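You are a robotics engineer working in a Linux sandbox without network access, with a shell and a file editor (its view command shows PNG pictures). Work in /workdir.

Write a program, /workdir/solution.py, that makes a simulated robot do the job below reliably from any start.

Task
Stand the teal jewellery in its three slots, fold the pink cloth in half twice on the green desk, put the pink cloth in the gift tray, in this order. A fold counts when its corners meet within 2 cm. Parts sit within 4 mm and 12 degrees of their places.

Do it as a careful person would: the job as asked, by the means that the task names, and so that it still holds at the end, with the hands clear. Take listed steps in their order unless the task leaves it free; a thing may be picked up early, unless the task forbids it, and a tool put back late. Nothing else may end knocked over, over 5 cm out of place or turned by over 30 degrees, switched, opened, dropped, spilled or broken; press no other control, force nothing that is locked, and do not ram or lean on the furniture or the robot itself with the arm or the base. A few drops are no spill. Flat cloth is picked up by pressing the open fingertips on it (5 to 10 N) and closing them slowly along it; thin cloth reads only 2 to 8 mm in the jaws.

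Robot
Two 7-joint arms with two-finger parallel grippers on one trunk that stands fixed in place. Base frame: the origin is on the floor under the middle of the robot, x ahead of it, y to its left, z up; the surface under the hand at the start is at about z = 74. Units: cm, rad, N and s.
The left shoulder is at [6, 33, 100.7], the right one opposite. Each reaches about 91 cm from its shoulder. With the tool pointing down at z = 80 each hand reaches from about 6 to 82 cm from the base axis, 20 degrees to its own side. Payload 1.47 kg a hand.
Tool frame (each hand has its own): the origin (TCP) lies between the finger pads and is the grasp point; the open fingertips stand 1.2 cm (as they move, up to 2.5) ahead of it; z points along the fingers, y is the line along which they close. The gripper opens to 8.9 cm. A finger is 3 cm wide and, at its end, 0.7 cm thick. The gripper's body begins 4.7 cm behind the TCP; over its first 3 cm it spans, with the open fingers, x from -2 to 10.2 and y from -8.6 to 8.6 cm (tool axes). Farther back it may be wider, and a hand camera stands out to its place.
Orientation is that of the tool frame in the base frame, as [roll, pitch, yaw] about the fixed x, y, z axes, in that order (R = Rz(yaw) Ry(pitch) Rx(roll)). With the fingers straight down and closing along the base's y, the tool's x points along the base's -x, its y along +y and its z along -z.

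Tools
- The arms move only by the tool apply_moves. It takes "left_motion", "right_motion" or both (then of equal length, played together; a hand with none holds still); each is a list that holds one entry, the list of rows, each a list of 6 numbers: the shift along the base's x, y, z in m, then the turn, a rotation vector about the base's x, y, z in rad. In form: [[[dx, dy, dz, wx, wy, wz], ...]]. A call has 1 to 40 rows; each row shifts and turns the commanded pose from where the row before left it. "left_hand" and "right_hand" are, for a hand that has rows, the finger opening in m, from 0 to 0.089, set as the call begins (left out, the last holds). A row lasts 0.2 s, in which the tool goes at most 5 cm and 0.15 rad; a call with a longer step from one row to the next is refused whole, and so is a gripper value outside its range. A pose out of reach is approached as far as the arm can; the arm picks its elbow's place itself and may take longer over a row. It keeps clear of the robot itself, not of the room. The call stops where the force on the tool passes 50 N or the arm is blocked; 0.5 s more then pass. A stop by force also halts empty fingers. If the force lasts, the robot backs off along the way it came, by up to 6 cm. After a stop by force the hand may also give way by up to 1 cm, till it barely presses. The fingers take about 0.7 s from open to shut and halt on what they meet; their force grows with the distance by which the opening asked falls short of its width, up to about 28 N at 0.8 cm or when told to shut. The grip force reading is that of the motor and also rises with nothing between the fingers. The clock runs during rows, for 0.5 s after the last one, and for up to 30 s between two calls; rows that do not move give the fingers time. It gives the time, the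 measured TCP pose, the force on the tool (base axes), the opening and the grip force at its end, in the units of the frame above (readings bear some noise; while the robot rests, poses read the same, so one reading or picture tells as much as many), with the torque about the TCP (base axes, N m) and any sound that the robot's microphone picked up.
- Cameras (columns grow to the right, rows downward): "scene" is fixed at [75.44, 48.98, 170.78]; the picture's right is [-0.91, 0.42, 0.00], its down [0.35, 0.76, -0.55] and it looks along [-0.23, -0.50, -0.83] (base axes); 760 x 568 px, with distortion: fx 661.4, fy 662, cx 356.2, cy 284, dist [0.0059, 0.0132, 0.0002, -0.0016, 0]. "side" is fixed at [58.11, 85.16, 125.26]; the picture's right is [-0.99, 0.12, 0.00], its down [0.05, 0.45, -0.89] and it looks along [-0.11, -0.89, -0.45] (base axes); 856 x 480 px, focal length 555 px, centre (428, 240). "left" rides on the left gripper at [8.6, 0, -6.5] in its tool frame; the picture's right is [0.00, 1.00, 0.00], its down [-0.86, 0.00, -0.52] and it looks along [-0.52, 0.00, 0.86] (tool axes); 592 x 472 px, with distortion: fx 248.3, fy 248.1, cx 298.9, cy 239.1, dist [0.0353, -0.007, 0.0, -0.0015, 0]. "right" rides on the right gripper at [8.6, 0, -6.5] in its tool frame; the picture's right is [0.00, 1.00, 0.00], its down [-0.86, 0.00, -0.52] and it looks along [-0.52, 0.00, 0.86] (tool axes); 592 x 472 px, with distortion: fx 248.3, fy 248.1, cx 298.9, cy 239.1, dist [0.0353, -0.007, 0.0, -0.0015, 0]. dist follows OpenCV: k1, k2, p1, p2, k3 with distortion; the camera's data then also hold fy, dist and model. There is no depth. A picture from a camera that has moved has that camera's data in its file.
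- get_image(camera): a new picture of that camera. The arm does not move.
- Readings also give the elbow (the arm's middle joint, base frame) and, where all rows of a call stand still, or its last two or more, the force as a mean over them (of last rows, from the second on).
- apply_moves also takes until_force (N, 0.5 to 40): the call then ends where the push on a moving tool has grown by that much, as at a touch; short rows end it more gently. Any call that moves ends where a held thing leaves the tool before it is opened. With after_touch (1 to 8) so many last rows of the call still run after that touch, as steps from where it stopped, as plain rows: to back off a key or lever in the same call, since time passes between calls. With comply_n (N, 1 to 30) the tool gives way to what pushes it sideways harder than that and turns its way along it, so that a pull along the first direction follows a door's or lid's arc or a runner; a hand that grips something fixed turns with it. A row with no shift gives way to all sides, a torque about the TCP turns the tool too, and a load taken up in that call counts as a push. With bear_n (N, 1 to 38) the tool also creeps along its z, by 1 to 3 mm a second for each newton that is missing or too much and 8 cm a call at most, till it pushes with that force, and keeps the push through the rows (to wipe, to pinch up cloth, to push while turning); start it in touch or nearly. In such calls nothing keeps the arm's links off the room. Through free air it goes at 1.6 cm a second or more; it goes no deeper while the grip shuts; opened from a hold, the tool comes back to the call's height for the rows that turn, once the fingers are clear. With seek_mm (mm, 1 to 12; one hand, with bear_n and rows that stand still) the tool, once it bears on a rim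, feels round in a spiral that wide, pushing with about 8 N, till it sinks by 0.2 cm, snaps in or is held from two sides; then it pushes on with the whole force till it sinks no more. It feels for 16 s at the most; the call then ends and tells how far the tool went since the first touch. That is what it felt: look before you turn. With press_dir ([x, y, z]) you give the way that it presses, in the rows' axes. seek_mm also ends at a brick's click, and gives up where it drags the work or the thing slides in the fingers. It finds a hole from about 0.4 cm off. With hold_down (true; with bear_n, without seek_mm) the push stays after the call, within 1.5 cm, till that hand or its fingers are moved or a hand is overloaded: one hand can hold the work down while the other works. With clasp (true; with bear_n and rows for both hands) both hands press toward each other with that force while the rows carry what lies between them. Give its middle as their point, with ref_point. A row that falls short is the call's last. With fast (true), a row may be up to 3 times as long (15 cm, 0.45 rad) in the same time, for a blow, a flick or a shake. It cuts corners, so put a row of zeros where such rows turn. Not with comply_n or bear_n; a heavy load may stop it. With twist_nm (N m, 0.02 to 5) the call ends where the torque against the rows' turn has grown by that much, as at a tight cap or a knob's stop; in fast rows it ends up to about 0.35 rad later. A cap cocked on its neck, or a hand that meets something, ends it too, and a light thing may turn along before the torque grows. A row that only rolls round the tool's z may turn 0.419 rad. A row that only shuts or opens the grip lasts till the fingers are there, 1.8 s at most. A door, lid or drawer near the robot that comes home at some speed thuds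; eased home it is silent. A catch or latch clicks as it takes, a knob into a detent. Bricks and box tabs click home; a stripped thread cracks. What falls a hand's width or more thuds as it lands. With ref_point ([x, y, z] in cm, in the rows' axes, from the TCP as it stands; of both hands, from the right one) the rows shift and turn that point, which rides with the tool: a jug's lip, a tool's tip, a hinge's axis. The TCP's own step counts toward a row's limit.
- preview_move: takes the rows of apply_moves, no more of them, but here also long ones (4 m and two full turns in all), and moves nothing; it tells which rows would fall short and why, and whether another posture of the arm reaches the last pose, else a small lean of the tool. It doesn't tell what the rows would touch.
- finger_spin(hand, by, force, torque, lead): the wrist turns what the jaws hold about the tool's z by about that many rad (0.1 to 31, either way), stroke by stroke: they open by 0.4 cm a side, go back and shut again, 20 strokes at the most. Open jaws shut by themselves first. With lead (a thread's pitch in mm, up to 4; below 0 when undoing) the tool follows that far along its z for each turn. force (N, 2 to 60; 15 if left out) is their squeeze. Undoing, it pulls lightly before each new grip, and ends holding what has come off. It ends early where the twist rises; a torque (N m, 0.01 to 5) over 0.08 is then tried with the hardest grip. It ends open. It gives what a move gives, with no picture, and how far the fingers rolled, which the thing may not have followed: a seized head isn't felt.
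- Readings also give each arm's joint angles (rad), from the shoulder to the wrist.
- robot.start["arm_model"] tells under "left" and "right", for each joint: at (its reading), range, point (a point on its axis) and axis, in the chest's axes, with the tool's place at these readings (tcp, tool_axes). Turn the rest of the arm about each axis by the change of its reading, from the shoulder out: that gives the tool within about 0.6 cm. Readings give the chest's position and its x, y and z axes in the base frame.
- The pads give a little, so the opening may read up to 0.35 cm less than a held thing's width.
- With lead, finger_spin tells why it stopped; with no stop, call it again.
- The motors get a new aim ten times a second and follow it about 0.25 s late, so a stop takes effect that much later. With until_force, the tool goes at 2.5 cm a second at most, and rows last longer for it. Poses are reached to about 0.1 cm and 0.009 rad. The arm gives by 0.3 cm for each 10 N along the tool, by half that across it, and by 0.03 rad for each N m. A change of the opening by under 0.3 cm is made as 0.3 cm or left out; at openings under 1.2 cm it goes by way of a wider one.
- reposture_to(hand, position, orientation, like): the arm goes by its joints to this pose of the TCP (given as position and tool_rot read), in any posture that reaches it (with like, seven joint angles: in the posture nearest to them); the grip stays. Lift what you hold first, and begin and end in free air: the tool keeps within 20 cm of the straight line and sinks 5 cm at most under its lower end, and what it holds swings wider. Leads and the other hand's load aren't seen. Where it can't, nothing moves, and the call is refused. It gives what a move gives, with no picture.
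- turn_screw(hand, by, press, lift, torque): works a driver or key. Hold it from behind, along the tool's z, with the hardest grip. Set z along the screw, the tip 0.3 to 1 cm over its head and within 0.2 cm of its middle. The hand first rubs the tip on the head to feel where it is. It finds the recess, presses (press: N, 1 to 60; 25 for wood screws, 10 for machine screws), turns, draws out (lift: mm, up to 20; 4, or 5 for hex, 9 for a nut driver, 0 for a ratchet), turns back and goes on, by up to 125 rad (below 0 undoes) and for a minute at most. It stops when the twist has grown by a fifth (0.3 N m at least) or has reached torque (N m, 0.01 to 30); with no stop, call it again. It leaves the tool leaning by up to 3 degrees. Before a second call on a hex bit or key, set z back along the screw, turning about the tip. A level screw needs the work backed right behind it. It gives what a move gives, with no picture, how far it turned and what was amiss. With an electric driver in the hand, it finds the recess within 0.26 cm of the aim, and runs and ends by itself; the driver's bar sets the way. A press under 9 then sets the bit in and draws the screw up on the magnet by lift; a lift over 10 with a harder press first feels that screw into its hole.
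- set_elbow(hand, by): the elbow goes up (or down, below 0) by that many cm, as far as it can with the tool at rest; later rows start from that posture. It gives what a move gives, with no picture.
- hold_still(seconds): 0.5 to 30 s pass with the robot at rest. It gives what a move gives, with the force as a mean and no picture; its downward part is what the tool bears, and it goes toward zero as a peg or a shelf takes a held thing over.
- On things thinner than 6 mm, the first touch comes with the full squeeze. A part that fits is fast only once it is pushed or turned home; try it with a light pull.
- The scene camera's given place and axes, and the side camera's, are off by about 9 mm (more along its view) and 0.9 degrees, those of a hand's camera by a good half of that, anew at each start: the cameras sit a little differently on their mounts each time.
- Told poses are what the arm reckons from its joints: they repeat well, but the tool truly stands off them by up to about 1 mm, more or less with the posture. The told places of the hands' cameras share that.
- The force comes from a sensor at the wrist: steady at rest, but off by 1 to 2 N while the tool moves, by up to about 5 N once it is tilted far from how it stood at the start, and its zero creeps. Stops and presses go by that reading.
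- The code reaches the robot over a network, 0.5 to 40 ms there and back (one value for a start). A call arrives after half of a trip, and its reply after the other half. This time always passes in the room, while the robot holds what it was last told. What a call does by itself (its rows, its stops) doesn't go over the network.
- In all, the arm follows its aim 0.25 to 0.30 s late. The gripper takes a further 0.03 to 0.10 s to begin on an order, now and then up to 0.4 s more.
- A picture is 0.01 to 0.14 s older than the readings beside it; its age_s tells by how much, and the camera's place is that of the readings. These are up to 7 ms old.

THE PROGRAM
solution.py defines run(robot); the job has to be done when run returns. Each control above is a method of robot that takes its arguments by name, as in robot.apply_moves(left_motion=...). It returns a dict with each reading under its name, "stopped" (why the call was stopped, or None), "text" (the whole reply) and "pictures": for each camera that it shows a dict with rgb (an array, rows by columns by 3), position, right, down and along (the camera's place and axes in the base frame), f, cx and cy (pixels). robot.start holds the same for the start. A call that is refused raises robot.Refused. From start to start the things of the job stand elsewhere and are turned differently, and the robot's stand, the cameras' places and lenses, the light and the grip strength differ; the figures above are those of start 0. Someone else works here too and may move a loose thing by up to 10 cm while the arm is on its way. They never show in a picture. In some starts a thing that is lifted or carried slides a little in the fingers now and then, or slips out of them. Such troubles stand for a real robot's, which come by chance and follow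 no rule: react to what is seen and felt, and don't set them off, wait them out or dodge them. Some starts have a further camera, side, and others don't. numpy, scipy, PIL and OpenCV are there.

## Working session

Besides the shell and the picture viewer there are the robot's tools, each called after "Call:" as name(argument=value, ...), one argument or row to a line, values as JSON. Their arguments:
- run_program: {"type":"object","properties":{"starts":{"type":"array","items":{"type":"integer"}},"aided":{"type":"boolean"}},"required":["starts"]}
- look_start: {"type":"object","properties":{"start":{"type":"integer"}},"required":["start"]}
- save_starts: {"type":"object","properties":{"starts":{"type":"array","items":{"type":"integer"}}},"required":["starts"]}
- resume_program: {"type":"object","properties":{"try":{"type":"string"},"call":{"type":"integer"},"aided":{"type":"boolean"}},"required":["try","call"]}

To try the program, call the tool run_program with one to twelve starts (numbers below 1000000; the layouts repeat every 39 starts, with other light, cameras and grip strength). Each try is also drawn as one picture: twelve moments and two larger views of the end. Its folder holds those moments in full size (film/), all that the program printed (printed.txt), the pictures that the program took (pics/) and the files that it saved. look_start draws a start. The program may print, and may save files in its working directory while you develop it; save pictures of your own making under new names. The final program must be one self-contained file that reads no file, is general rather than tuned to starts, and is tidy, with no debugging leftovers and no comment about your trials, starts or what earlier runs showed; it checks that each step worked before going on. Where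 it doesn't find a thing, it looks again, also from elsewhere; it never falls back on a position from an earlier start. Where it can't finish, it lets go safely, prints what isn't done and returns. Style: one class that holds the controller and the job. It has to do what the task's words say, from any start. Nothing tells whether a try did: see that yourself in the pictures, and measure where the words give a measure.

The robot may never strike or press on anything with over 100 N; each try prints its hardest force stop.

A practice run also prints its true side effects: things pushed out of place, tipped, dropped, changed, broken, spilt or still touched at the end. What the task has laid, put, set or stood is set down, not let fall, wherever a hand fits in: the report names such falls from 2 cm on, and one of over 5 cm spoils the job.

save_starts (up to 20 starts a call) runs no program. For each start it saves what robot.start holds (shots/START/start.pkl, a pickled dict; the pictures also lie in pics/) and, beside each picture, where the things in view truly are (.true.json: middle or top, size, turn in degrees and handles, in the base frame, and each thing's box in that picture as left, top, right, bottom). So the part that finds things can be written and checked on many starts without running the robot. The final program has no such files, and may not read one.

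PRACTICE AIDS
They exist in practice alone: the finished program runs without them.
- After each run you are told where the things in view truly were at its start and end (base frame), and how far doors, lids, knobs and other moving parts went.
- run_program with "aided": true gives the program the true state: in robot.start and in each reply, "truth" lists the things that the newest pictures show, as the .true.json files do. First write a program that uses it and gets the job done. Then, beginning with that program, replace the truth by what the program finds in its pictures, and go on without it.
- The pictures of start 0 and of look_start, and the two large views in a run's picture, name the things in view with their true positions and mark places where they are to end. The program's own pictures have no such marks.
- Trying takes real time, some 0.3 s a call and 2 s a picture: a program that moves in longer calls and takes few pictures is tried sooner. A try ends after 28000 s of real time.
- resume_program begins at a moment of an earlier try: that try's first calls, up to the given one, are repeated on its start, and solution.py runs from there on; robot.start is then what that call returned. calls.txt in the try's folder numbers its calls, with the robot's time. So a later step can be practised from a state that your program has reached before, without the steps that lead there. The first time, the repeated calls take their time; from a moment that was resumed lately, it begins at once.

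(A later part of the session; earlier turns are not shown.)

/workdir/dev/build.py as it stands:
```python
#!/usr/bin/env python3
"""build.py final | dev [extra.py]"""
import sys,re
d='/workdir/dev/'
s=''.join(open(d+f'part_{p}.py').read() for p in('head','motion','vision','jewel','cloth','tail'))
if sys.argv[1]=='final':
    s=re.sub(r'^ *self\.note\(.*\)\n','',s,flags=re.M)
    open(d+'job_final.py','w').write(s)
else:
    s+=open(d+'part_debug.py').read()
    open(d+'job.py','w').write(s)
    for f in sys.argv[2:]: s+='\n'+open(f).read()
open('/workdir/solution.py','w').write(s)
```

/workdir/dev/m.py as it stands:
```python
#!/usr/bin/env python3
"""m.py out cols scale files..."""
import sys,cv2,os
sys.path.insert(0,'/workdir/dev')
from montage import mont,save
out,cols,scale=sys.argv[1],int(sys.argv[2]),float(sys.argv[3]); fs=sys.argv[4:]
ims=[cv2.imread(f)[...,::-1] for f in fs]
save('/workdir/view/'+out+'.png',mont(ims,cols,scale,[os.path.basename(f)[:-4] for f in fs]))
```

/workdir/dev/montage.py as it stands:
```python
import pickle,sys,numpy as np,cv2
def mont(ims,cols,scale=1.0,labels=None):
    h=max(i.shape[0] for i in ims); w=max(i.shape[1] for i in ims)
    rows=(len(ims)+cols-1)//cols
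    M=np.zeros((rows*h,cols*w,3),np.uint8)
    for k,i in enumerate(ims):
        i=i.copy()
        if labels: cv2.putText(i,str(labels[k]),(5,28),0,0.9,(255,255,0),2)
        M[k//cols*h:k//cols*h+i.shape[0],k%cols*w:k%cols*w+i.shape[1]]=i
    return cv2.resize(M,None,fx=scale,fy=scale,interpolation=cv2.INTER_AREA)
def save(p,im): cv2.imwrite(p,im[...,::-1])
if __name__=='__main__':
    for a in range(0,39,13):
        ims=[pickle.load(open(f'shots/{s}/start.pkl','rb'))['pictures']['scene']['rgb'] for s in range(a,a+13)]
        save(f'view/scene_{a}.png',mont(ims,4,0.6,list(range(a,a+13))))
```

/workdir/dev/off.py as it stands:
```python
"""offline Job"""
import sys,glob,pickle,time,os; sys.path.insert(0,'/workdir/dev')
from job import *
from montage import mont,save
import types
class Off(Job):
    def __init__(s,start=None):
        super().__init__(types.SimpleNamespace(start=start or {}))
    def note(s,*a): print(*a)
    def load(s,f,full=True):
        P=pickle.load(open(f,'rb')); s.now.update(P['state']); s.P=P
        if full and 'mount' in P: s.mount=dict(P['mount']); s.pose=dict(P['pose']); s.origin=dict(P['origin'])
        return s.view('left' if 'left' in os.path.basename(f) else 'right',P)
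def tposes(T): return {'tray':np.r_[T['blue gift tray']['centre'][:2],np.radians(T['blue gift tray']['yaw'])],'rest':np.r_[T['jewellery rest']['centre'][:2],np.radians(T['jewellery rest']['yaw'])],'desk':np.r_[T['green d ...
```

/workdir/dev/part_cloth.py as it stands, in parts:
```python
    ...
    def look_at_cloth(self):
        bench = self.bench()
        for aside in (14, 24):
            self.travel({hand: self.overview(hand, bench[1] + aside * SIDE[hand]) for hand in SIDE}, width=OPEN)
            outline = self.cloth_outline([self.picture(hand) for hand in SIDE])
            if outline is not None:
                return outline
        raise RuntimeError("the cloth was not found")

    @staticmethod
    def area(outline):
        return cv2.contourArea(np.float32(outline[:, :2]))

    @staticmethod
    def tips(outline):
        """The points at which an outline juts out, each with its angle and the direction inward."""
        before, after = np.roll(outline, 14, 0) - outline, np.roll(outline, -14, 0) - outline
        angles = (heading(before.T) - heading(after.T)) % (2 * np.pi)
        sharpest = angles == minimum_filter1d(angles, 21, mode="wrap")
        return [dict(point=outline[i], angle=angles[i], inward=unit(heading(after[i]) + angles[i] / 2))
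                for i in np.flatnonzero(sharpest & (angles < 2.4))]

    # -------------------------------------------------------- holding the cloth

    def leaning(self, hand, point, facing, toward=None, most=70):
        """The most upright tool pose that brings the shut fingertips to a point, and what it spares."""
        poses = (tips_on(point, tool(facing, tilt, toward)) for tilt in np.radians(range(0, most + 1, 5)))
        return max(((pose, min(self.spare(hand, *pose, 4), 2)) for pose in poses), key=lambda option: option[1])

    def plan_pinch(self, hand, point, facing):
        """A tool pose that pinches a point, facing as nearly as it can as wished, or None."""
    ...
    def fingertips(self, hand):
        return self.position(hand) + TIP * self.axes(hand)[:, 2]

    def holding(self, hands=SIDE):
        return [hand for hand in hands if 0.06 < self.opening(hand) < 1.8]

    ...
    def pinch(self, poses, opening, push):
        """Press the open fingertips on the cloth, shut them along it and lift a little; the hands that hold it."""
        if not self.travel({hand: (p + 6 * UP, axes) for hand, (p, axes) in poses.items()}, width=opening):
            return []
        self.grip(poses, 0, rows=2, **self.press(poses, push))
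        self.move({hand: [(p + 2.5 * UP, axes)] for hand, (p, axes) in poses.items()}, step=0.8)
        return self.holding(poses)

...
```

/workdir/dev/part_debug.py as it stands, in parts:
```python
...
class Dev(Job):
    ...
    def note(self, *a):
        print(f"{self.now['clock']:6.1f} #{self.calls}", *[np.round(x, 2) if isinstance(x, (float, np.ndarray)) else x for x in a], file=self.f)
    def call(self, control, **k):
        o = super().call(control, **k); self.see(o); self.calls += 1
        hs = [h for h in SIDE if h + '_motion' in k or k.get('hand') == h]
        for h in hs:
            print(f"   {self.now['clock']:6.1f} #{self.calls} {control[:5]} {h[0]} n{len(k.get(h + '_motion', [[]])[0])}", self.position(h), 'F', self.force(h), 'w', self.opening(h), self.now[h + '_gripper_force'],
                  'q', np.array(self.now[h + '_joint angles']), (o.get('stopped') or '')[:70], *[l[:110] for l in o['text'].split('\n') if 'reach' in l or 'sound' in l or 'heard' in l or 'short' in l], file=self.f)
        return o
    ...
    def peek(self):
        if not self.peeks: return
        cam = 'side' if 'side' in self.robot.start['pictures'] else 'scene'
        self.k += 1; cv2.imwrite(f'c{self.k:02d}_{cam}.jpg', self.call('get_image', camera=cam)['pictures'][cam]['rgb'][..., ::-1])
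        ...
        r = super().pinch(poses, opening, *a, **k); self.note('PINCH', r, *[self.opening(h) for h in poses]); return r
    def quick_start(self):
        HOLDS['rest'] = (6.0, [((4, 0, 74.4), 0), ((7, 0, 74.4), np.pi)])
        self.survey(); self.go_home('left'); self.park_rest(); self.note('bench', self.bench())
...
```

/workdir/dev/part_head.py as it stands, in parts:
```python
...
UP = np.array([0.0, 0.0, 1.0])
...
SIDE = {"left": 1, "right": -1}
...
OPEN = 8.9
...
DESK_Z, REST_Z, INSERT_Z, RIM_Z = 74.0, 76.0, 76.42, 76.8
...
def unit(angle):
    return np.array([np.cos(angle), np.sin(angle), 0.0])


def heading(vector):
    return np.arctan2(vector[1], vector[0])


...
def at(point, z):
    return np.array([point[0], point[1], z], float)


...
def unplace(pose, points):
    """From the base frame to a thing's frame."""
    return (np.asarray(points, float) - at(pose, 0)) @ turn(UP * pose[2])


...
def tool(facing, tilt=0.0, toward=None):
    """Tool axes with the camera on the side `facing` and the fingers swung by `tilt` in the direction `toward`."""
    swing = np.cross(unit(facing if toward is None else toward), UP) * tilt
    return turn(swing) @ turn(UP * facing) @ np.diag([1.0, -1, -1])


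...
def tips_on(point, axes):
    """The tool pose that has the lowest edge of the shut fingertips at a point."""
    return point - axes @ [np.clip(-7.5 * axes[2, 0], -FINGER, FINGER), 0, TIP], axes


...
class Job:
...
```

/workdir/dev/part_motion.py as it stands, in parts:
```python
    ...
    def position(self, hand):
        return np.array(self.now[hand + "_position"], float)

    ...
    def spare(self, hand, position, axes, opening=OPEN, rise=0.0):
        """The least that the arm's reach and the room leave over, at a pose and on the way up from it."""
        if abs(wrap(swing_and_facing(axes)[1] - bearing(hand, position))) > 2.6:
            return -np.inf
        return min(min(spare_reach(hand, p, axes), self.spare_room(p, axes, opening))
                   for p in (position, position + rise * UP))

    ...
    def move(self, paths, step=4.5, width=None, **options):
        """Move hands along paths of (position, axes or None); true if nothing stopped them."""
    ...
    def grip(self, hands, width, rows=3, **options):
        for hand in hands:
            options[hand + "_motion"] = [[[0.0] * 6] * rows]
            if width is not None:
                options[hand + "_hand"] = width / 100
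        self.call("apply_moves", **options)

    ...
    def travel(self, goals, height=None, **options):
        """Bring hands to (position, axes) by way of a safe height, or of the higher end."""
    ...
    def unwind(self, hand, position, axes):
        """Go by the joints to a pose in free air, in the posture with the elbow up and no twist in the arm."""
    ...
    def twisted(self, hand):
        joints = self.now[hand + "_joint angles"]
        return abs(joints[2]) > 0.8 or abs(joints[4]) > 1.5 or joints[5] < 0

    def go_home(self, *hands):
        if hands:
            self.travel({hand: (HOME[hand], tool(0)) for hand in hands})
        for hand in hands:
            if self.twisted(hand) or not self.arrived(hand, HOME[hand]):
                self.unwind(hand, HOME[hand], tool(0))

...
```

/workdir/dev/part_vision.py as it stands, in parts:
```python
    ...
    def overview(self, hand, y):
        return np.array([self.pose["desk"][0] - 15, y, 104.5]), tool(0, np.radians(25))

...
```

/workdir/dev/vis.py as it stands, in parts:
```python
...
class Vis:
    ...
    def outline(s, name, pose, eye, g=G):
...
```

View /workdir/view/a.png

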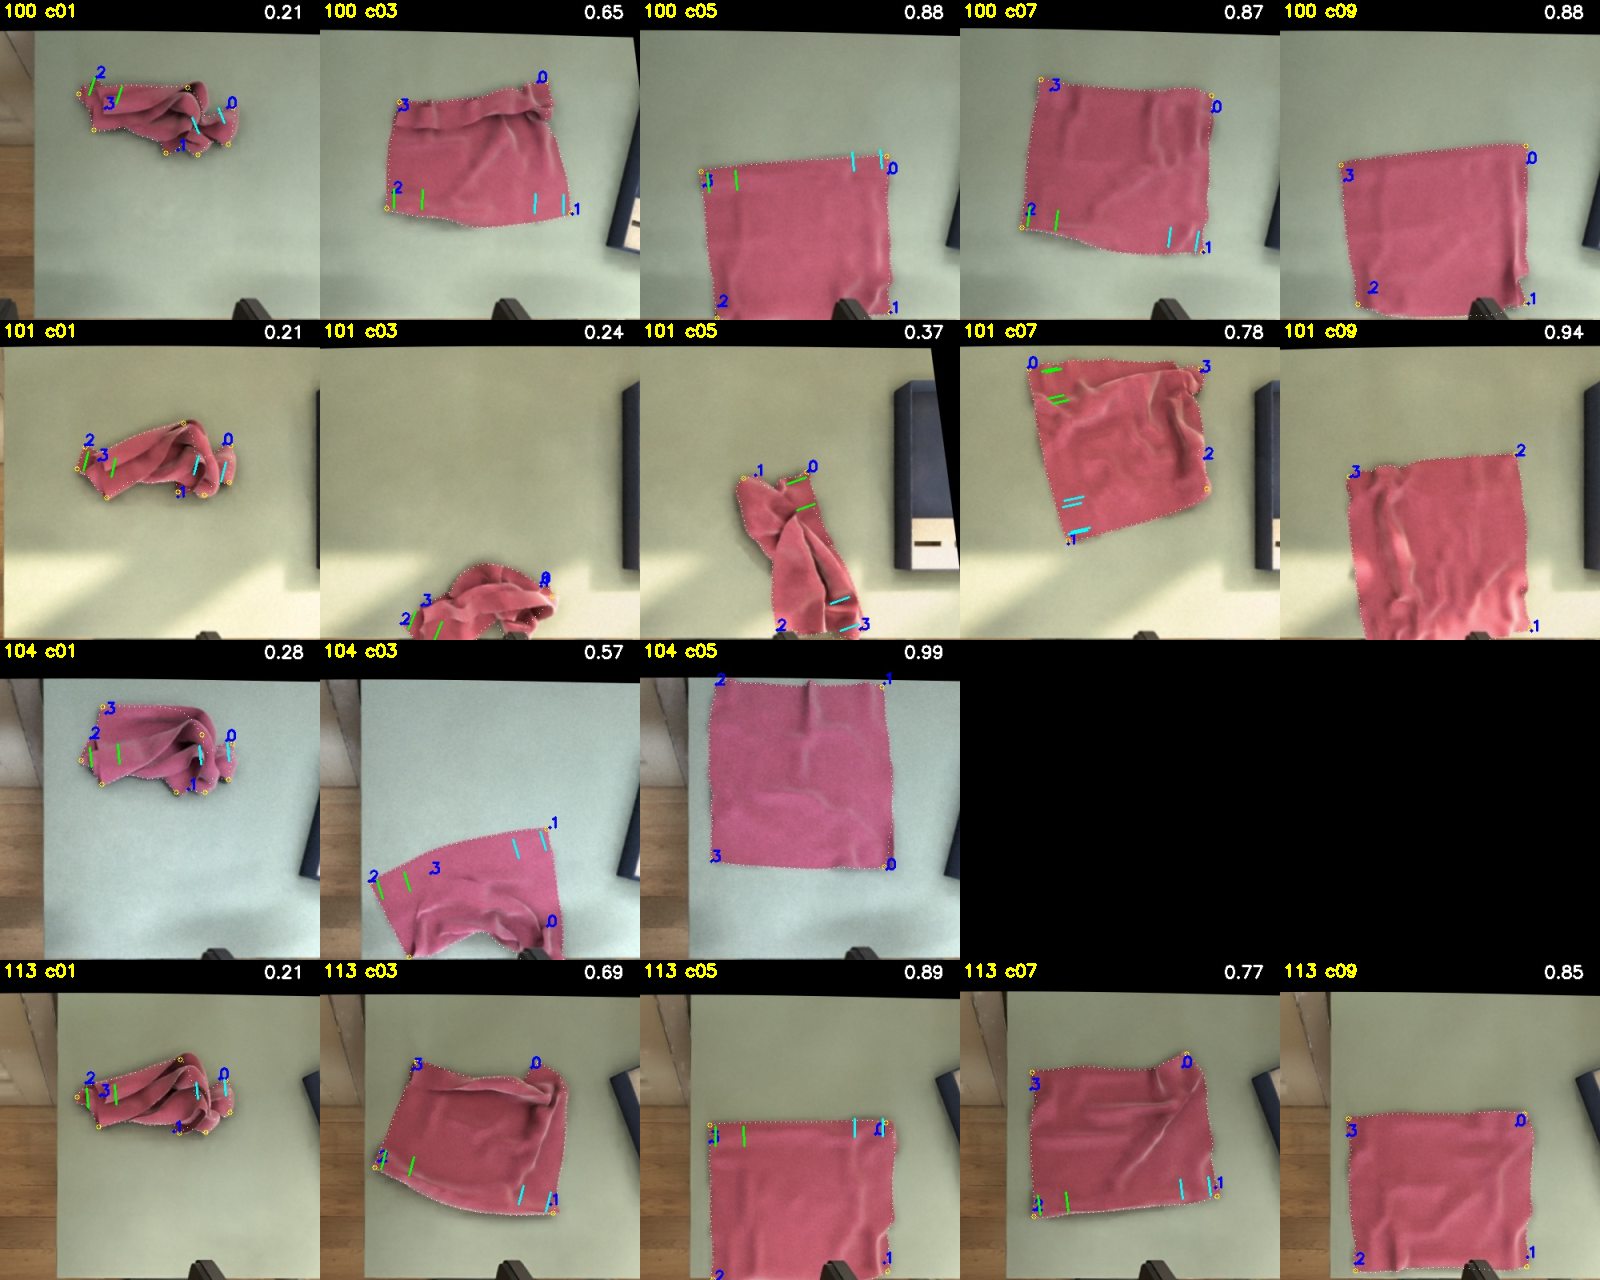

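```bash
cd /workdir; sed -n '/#36 PINCH/,/#57 PINCH/p' runs/027_start101/log.txt | cut -c1-220; sed -n '/#91 pair/,/#92 PINCH/p' runs/027_start101/log.txt | cut -c1-300
```

```text
  73.0 #36 PINCH ['left', 'right'] 0.27 0.27
     74.8 #37 apply l n3 [62.25 23.46 86.55] F [0.8 0.6 0. ] w 0.27 27.9 q [ 0.51  0.47 -0.4   1.75  0.22  0.97 -0.21] 
     74.8 #37 apply r n3 [61.6   5.96 86.32] F [0.2 0.  0.5] w 0.27 6.8 q [ 0.44  0.89  0.3   1.06 -0.25  1.24  0.96] 
     77.8 #38 apply l n8 [ 60.03  19.49 107.48] F [1.  0.3 0.2] w 0.27 27.9 q [ 0.56  0.3  -0.39  1.37  0.11  1.49 -0.04] 
     77.8 #38 apply r n8 [ 60.53   3.32 107.66] F [0.2 0.5 0.4] w 0.27 6.9 q [ 0.38  0.55  0.34  1.04 -0.19  1.4   0.87] 
     79.6 #39 apply l n40 [ 59.97  20.49 107.57] F [ 0.8 -1.7  0.6] w 0.27 28.4 q [ 0.55  0.29 -0.4   1.38  0.11  1.49 -0.05] stopped in row 7 (left hand): the force on the tool changed by as much
     79.6 #39 apply r n40 [ 60.55   2.31 107.63] F [ 0.2  2.  -0.1] w 0.27 7.1 q [ 0.36  0.52  0.34  1.09 -0.17  1.38  0.85] stopped in row 7 (left hand): the force on the tool changed by as much
  79.6 #39 span 16.93 [ 0.8 -1.7  0.6] [ 0.2  2.  -0.1]
     81.6 #40 apply l n7 [ 73.16  20.05 105.87] F [ 0.  -2.3  0.4] w 0.27 28.0 q [ 0.5   0.24 -0.3   1.92  0.25  0.13 -0.2 ] 
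     81.6 #40 apply r n7 [ 73.26   1.75 105.44] F [ 0.7  2.1 -0.4] w 0.27 7.1 q [ 0.29  0.48  0.18  1.64 -0.32  0.07  0.92] 
     86.7 #42 apply l n22 [44.35 20.24 78.78] F [0.6 0.5 0.5] w 0.27 28.1 q [ 0.61  0.13 -0.28  2.49  0.07  0.53  0.07] 
     86.7 #42 apply r n22 [44.25  3.09 78.95] F [ 0.1 -0.3  0.6] w 0.27 6.1 q [ 0.46  0.46  0.31  2.01 -0.21  0.7   1.11] 
     87.8 #43 apply l n3 [38.97 20.03 77.76] F [0.4 0.6 0.7] w 0.27 27.5 q [ 0.64  0.02 -0.26  2.67  0.02  0.46  0.16] 
     87.8 #43 apply r n3 [39.07  3.08 77.75] F [-0.2  0.4  1. ] w 0.27 6.1 q [ 0.5   0.39  0.33  2.17 -0.21  0.61  1.18] 
     89.2 #44 apply l n3 [39.16 20.09 76.84] F [0.2 0.  1.9] w 0.27 28.2 q [ 0.63  0.06 -0.26  2.66  0.04  0.42  0.14] stopped in row 3 (left hand): the force on the tool changed by as much
     89.2 #44 apply r n3 [39.06  3.2  76.94] F [ 0.3 -0.6  2.2] w 0.27 6.3 q [ 0.47  0.42  0.35  2.15 -0.24  0.61  1.2 ] stopped in row 3 (left hand): the force on the tool changed by as much
     90.4 #45 apply l n3 [39.13 20.07 76.81] F [-0.2  1.   5.6] w 0.27 28.1 q [ 0.64  0.06 -0.26  2.66  0.04  0.42  0.14] 
     90.4 #45 apply r n3 [39.08  3.21 76.89] F [-0.4 -1.   4.3] w 0.27 6.6 q [ 0.47  0.42  0.35  2.15 -0.24  0.61  1.2 ] 
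     92.2 #46 apply l n2 [39.07 20.07 76.62] F [0.5 0.7 2. ] w 4.99 0.2 q [ 0.63  0.07 -0.25  2.67  0.04  0.41  0.14] 
     92.2 #46 apply r n2 [39.06  3.2  76.66] F [-1.  -1.2  2.9] w 4.99 0.6 q [ 0.48  0.42  0.35  2.16 -0.24  0.6   1.2 ] 
     93.5 #47 apply l n3 [39.07 20.07 83.56] F [0.5 0.3 0.6] w 4.99 0.1 q [ 0.62 -0.16 -0.25  2.63 -0.07  0.66  0.22] 
     93.5 #47 apply r n3 [39.06  3.18 83.56] F [-0.2  0.1  0.3] w 4.95 0.1 q [ 0.44  0.27  0.4   2.13 -0.15  0.77  1.14] 
     95.4 #48 apply l n7 [ 45.03  25.65 104.52] F [ 0.5  0.2 -0.1] w 8.89 0.0 q [ 0.45 -0.61 -0.19  2.5  -0.29  0.84  0.43] 
     95.4 #48 apply r n7 [ 44.98  -2.36 104.49] F [ 0.2 -0.3  0.3] w 8.89 0.0 q [ 0.38 -0.2   0.37  2.14 -0.29  0.88  0.9 ] 
  95.4 #49 pic 15 left
  95.4 #50 pic 16 right
  95.4 #50 TOP 3 0.24 [[43.8, 2.2, 76.0], [43.3, 2.3, 74.1], [37.5, 24.1, 74.1], [40.3, 20.9, 76.1]]
     98.5 #51 apply r n11 [ 34.   -38.04 104.01] F [0.3 0.  0.2] w 8.89 0.1 q [ 0.2  -0.7  -0.27  2.41 -0.18  1.43  0.02] 
    101.0 #52 apply l n8 [37.11 20.42 82.47] F [0.5 0.2 0.5] w 4.37 0.1 q [ 0.64 -0.19 -0.27  2.71 -0.09  0.62  0.07] 
    102.0 #53 apply l n2 [37.26 20.4  77.7 ] F [ 0.9 -0.3  1. ] w 4.37 0.0 q [ 0.65 -0.02 -0.27  2.73 -0.01  0.44  0.01] 
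    103.1 #54 apply l n3 [37.26 20.45 76.68] F [0.6 0.2 0.5] w 4.37 0.1 q [ 0.65  0.01 -0.27  2.73  0.02  0.4  -0.01] 
    104.2 #55 apply l n3 [37.3  20.35 76.54] F [-0.4  0.1  7.6] w 4.41 1.0 q [ 0.65  0.02 -0.27  2.73  0.02  0.39 -0.01] 
    110.0 #56 apply l n2 [37.36 20.31 76.72] F [ 0.  -0.7  6.7] w 0.51 3.1 q [ 0.65  0.02 -0.27  2.73  0.01  0.4  -0.01] 
    111.6 #57 apply l n3 [36.97 20.55 78.58] F [0.7 0.2 0.1] w 0.27 27.9 q [ 0.64 -0.07 -0.27  2.74 -0.04  0.47  0.03] 
 111.6 #57 PINCH ['left'] 0.27
 173.1 #91 pair 0.68 [77.34 24.86  1.8 ] [50.5  18.76  1.79]
    178.2 #92 apply l n16 [74.2  22.43 83.  ] F [ 1.1 -0.1  0.4] w 4.41 0.0 q [ 2.45 -1.23 -2.    1.34 -0.54  0.91 -1.13] 
    178.2 #92 apply r n16 [53.82 17.72 82.54] F [ 0.2 -0.7  0. ] w 4.41 0.1 q [ 0.73  1.    0.17  0.95 -0.15  1.21  2.22] 
 178.2 #92 PINCH [] 4.41 4.41
```

View /workdir/view/b.png

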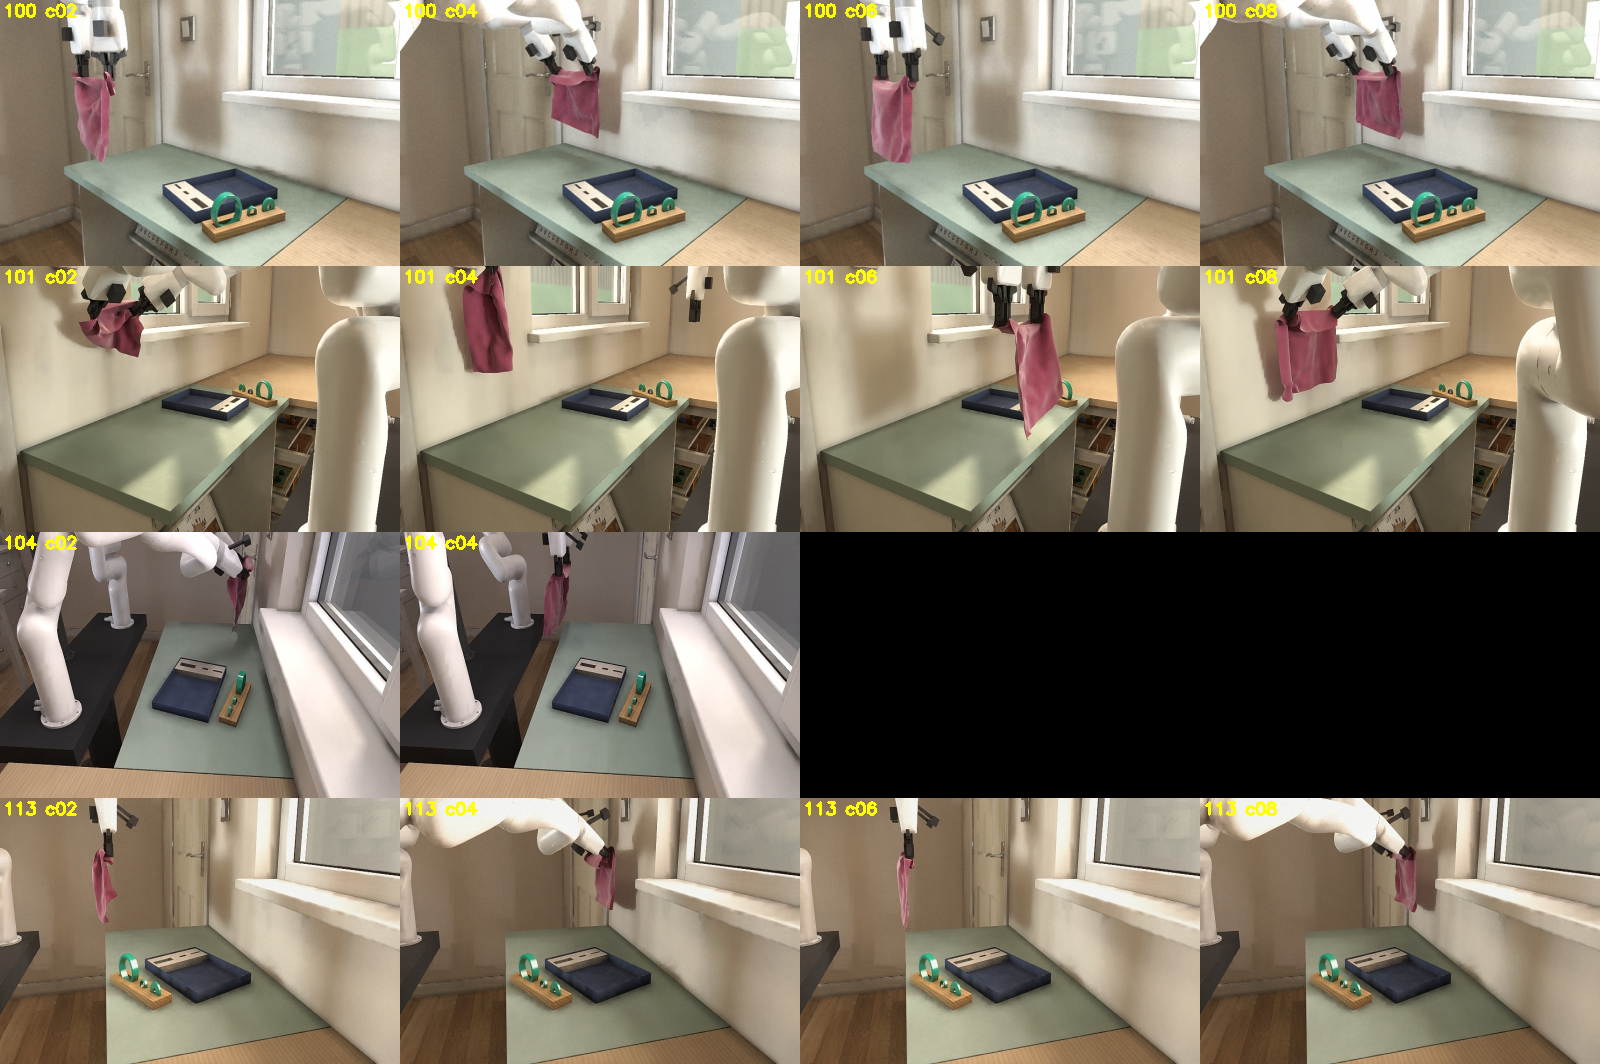

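```bash
cd /workdir; python3 dev/m.py a 3 0.9 $(ls runs/027_start101/p*left.jpg | tail -2) $(ls runs/027_start100/p*left.jpg | tail -1) $(ls runs/027_start101/p*right.jpg | tail -2) $(ls runs/027_start113/p*right.jpg | tail -1)
```

```text
(no output)
```

View /workdir/view/a.png

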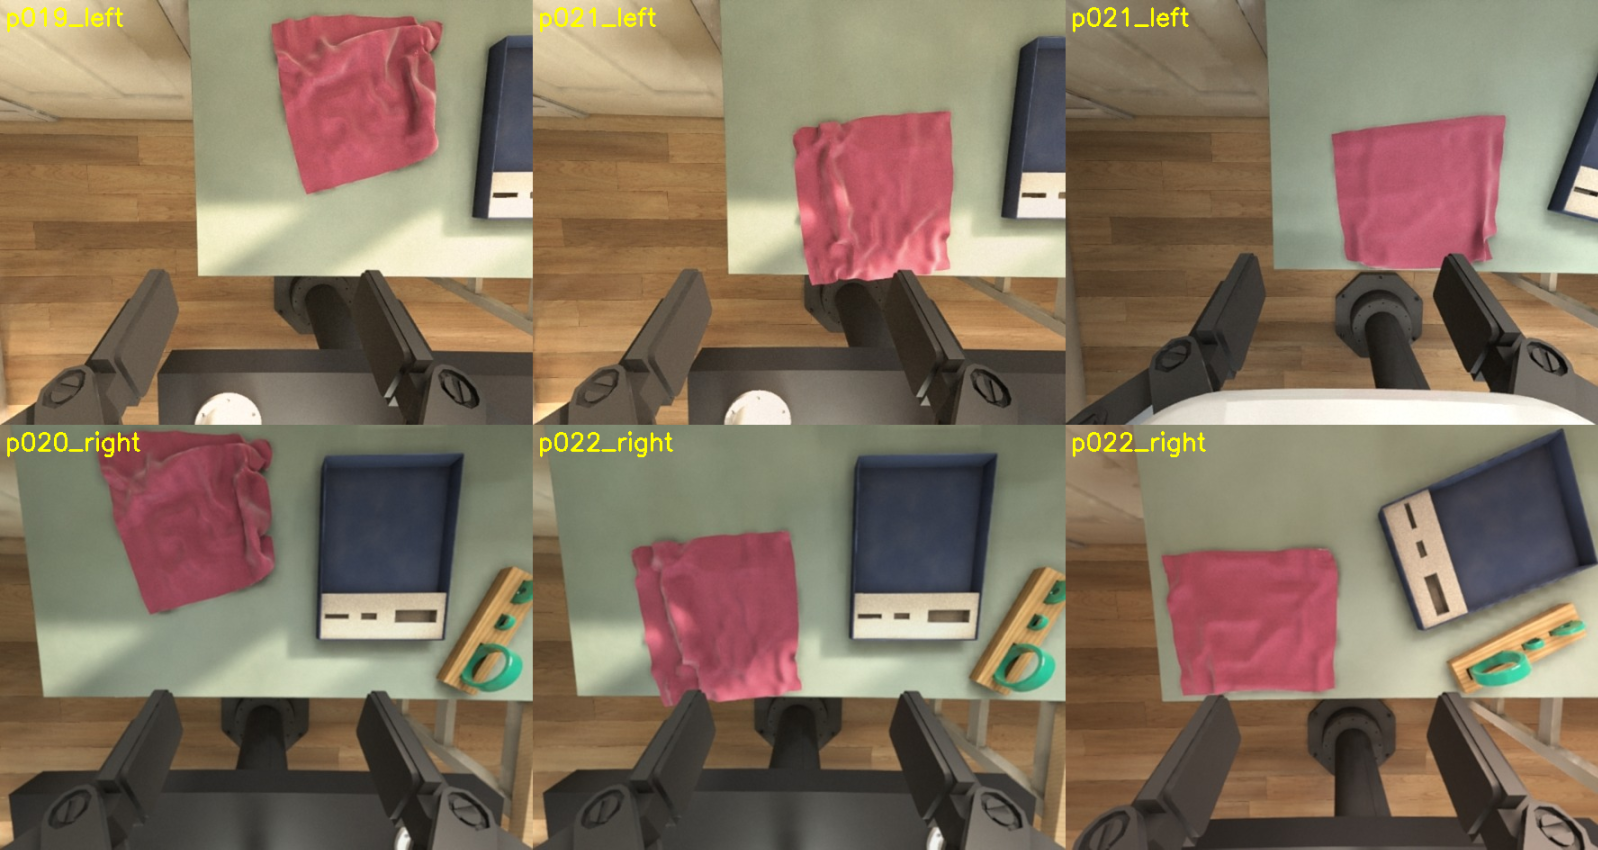

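```bash
cd /workdir; python3 - <<'E'
p='/workdir/dev/part_cloth.py'; s=open(p).read()
s=s.replace('''            self.travel({hand: self.overview(hand, bench[1] + aside * SIDE[hand]) for hand in SIDE}, width=OPEN)
''','''            goals = {hand: (bench + [10, aside * SIDE[hand], 30], tool(0, np.radians(32))) for hand in SIDE}
            self.travel(goals, width=OPEN)
            for hand in SIDE:
                if self.twisted(hand):
                    self.unwind(hand, *goals[hand])
''')
s=s.replace('''    # -------------------------------------------------------- holding the cloth
''','''    @staticmethod
    def quadrangle(outline):
        """The corners at which the four sides of an outline would meet, anticlockwise from the near left one."""
        corners = np.c_[cv2.boxPoints(cv2.minAreaRect(np.float32(outline[:, :2]))), np.full(4, DESK_Z)]
        corners = corners[np.argsort((heading((corners - corners.mean(0)).T) - np.pi / 2) % (2 * np.pi))]
        for _ in range(2):
            lines = []
            for start, end in zip(corners, np.roll(corners, -1, 0)):
                along, inward, _ = unplace((*start[:2], heading(end - start)), outline).T
                length = np.linalg.norm(end - start)
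                side = (abs(along - length / 2) < 0.4 * length) & (inward < np.ptp(inward) / 4)
                points = outline[side] if side.sum() > 5 else np.array([start, end])
                dx, dy, x, y = cv2.fitLine(np.float32(points[:, :2]), cv2.DIST_L12, 0, 0.01, 0.01).ravel()
                lines.append(np.cross([x, y, 1], [x + dx, y + dy, 1]))
            meetings = np.cross(np.roll(lines, 1, 0), lines)
            corners[:, :2] = meetings[:, :2] / meetings[:, 2:]
        return corners

    # -------------------------------------------------------- holding the cloth
''')
s+='''
    # -------------------------------------------------------- folding the cloth

    fp = dict(w=4, f=7, tilt=30, drop=13.3, inset=2.3, run=30, w2=4, f2=14, along=0.5, low=1.2, open=2.5, step=2)

    def plan_crease(self, hand, point, along):
        """The most upright tool pose that pinches a ridge at a point in a direction, and what it spares."""
        poses = [tips_on(at(point, DESK_Z), tool(facing, tilt, facing + back))
                 for tilt in np.radians(range(0, 31, 5)) for back in (0, np.pi) for facing in (along, along + np.pi)]
        return max(((pose, min(self.spare(hand, *pose, 4), 2)) for pose in poses), key=lambda option: option[1])

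    def lay_doubled(self, grips, start, end):
        """Let the doubled cloth hang over `start`, draw it along the desk to `end` and let go; true if all went well."""
        P = self.fp
        way, run = unit(heading(end - start)), np.linalg.norm(end - start)
        path = [start + gone * way + height * UP for gone, height in
                ((0, P["drop"] + 2), (0.35 * run, P["drop"] - 1.5), (0.55 * run, P["drop"] - 5), (run - 4, 2), (run, P["low"]))]
        paths = {hand: [self.leaning(hand, point + offset, facing, heading(-way), least=P["tilt"])[0] for point in path]
                 for hand, (offset, facing) in grips.items()}
        self.move({hand: [(at(self.position(hand), path[0][0][2]), None), path[0]] for hand, path in paths.items()}, step=2.5)
        self.call("hold_still", seconds=0.5)
        self.peek()
        if self.holding(grips) == list(grips):
            self.move({hand: path[1:] for hand, path in paths.items()}, step=P["step"])
        kept = self.holding(grips) == list(grips)
        self.peek()
        self.grip(grips, P["open"])
        self.move({hand: [(self.position(hand) + 4 * way, None), (self.position(hand) + 5 * way + 9 * UP, None)]
                   for hand in grips}, step=2)
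        return kept

    def first_fold(self, corners):
        """Lift the cloth by the middles of its left and right hems, so that it hangs doubled, and lay it down so."""
        P = self.fp
        left, right = (corners[0] + corners[3]) / 2, (corners[1] + corners[2]) / 2
        line = unit(heading(left - right))
        poses = {hand: self.plan_crease(hand, point - SIDE[hand] * P["inset"] * line, heading(SIDE[hand] * line))[0]
                 for hand, point in (("left", left), ("right", right))}
        if len(self.pinch(poses, P["w"], P["f"])) < 2:
            return False
        span = np.linalg.norm(self.fingertips("left") - self.fingertips("right"))
        grips = {hand: (SIDE[hand] * span / 2 * unit(np.pi / 2), SIDE[hand] * np.pi / 2) for hand in SIDE}
        bench = self.bench()
        end = at((max(bench[0] + 5, 38), bench[1]), DESK_Z)
        return self.lay_doubled(grips, at((min(end[0] + P["run"], bench[0] + 38, 78), bench[1]), DESK_Z), end)

    def second_fold(self, corners):
        """Lift the strip by its middle, so that it hangs doubled again, and lay it down so."""
        P = self.fp
        near, far = (corners[0] + corners[1]) / 2, (corners[2] + corners[3]) / 2
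        point = near + (far - near) * P["along"]
        plans = {hand: self.plan_crease(hand, point, heading(far - near)) for hand in ("right", "left")}
        hand = min(plans, key=lambda hand: plans[hand][0][1][2, 2] - plans[hand][1])
        self.go_home("left" if hand == "right" else "right")
        if not self.pinch({hand: plans[hand][0]}, P["w2"], P["f2"]):
            return False
        bench = self.bench()
        end = at((max(bench[0] + 5, 38), bench[1] - 7), DESK_Z)
        return self.lay_doubled({hand: (0 * UP, SIDE[hand] * np.pi / 2)},
                                at((min(end[0] + P["run"], bench[0] + 38, 78), end[1]), DESK_Z), end)
'''
s=s.replace("def leaning(self, hand, point, facing, toward=None, most=70):","def leaning(self, hand, point, facing, toward=None, least=0, most=70):").replace("np.radians(range(0, most + 1, 5)))\n        return max(((pose, min(self.spare(hand, *pose, 4), 2)) for pose in poses), key=lambda option: option[1])\n\n    def plan_pinch","np.radians(range(least, most + 1, 5)))\n        return max(((pose, min(self.spare(hand, *pose, 4), 2)) for pose in poses), key=lambda option: option[1])\n\n    def plan_pinch")
open(p,'w').write(s)
p='/workdir/dev/part_debug.py'; s=open(p).read()
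s=s.replace('''    def quick_start(self):''','''    def restore(self, run):
        import glob
        P = pickle.load(open(sorted(glob.glob(f'/workdir/runs/{run}/p[0-9]*.pkl'))[-1], 'rb'))
        self.mount, self.pose, self.origin = P['mount'], P['pose'], P['origin']
    def variant(self):
        import json
        V = json.load(open('/workdir/dev/variants.json')); json.dump(V[1:], open('/workdir/dev/variants.json', 'w')); return V[0]
    def gaps(self):
        C = self.corners()[:, :2]; return [round(float(np.linalg.norm(C[i] - C[k])), 1) for i, k in ((0, 1), (1, 2), (2, 3), (3, 0), (0, 2), (1, 3))]
    def quick_start(self):''')
s=s.replace('''        if not self.peeks: return
''','''        self.note('peek', self.corners().round(1).tolist(), *[self.fingertips(h) for h in self.holding()])
        if not self.peeks: return
''')
open(p,'w').write(s)
E
cat > dev/x3.py <<'E'
def MAIN(j):
    v=j.variant(); j.restore(v.pop('run')); j.fp.update(v); j.peeks=True
    q=j.quadrangle(j.look_at_cloth()); j.note(q)
    j.first_fold(q); q=j.quadrangle(j.look_at_cloth()); j.note(q); print(v,j.gaps(),j.calls)
    j.second_fold(q); q=j.quadrangle(j.look_at_cloth()); j.note(q); print(j.gaps(),j.calls)
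E
echo '[{"run":"027_start104"}]' > dev/variants.json; python3 dev/build.py dev dev/x3.py; cat > dev/t10.py <<'E'
from off import *
for f in sorted(glob.glob('runs/027*/c0[59]_top.pkl')):
    P=pickle.load(open(f,'rb')); print(f,Job.quadrangle(P['outline'])[:,:2].round(1).tolist(),P['corners'][:,:2].tolist())
E
python3 dev/t10.py
```

```text
runs/027_start100/c05_top.pkl [[49.0, 20.5], [49.5, -6.5], [75.7, -5.9], [73.6, 23.2]] [[72.8, -6.2], [51.1, -6.6], [52.1, 20.3], [70.8, 22.7]]
runs/027_start100/c09_top.pkl [[50.2, 19.9], [50.7, -6.1], [77.8, -6.4], [74.5, 23.0]] [[74.5, -6.5], [52.5, -6.7], [54.2, 18.2], [71.7, 22.1]]
runs/027_start101/c05_top.pkl [[35.0, 5.8], [37.3, -6.7], [60.7, 4.3], [57.7, 14.1]] [[61.3, 3.0], [60.7, 11.2], [36.5, 7.9], [36.6, -5.2]]
runs/027_start101/c09_top.pkl [[33.1, 23.7], [35.6, -1.5], [64.6, -0.6], [61.4, 27.2]] [[33.0, 22.9], [36.4, -2.2], [63.8, 0.1], [60.5, 26.0]]
runs/027_start104/c05_top.pkl [[44.8, 35.0], [44.2, 6.3], [72.6, 7.9], [73.3, 35.4]] [[44.2, 7.7], [73.2, 8.1], [73.1, 34.3], [45.4, 35.0]]
runs/027_start113/c05_top.pkl [[44.2, 34.8], [43.8, 7.8], [69.8, 6.2], [69.4, 35.4]] [[67.6, 9.5], [47.5, 8.1], [44.7, 34.6], [66.4, 35.3]]
runs/027_start113/c09_top.pkl [[46.7, 34.6], [46.6, 7.8], [71.2, 6.5], [70.6, 35.7]] [[69.0, 9.4], [48.4, 7.6], [47.4, 34.5], [67.4, 35.8]]
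```

Call:
resume_program(
  try="027_start104",
  call=70,
  aided=true,
)

```text
start 104: the program ran to its end; ended at 200 s after 39 calls; force stops 0; side effects: none; picture: runs/028_start104/film.png
truly, at the start (base frame, cm): blue gift tray middle [49.5, -17.7, 75.4], turned -14.0 degrees; teal resin bangle middle [37.5, 26.7, 78.2], turned 100.0 degrees; teal resin ring middle [38.8, 19.4, 76.5], turned 100.0 degrees; teal resin pendant middle [39.7, 14.2, 76.7], turned 100.0 degrees; pink cloth middle [61.8, 19.8, 75.6], its own corners [[64.3, 10.0, 74.1], [56.7, 16.1, 74.1], [64.7, 31.3, 74.1], [68.5, 28.9, 74.1]], 27% lying open; green desk top [54.9, -6.2, 74.0], turned -90.0 degrees; gift tray top [48.6, -21.3, 74.4], turned -14.0 degrees; jewellery rest middle [38.4, 21.5, 75.0], turned -80.0 degrees
truly, at the end (base frame, cm): blue gift tray middle [49.5, -17.7, 75.4], turned -14.0 degrees; teal resin bangle middle [67.7, -19.1, 78.2], turned 70.0 degrees; teal resin ring middle [65.1, -26.1, 76.5], turned 70.0 degrees; teal resin pendant middle [63.3, -31.1, 76.7], turned 70.0 degrees; pink cloth middle [46.6, 15.2, 74.9], its own corners [[48.3, 12.1, 74.1], [50.0, 5.5, 74.1], [50.6, 5.8, 74.1], [57.0, 22.7, 74.1]], 31% lying open; green desk top [54.9, -6.2, 74.0], turned -90.0 degrees; gift tray top [48.6, -21.3, 74.4], turned -14.0 degrees
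truly, parts that move: door lever turns from 0 (shut) to 40 (open) degrees: -0 at the start, -0 to -0 on the way, -0 at the end
{} [0.6, 28.8, 1.0, 28.4, 29.4, 27.8] 21
[6.8, 0.7, 18.1, 13.7, 6.7, 18.6] 39
```

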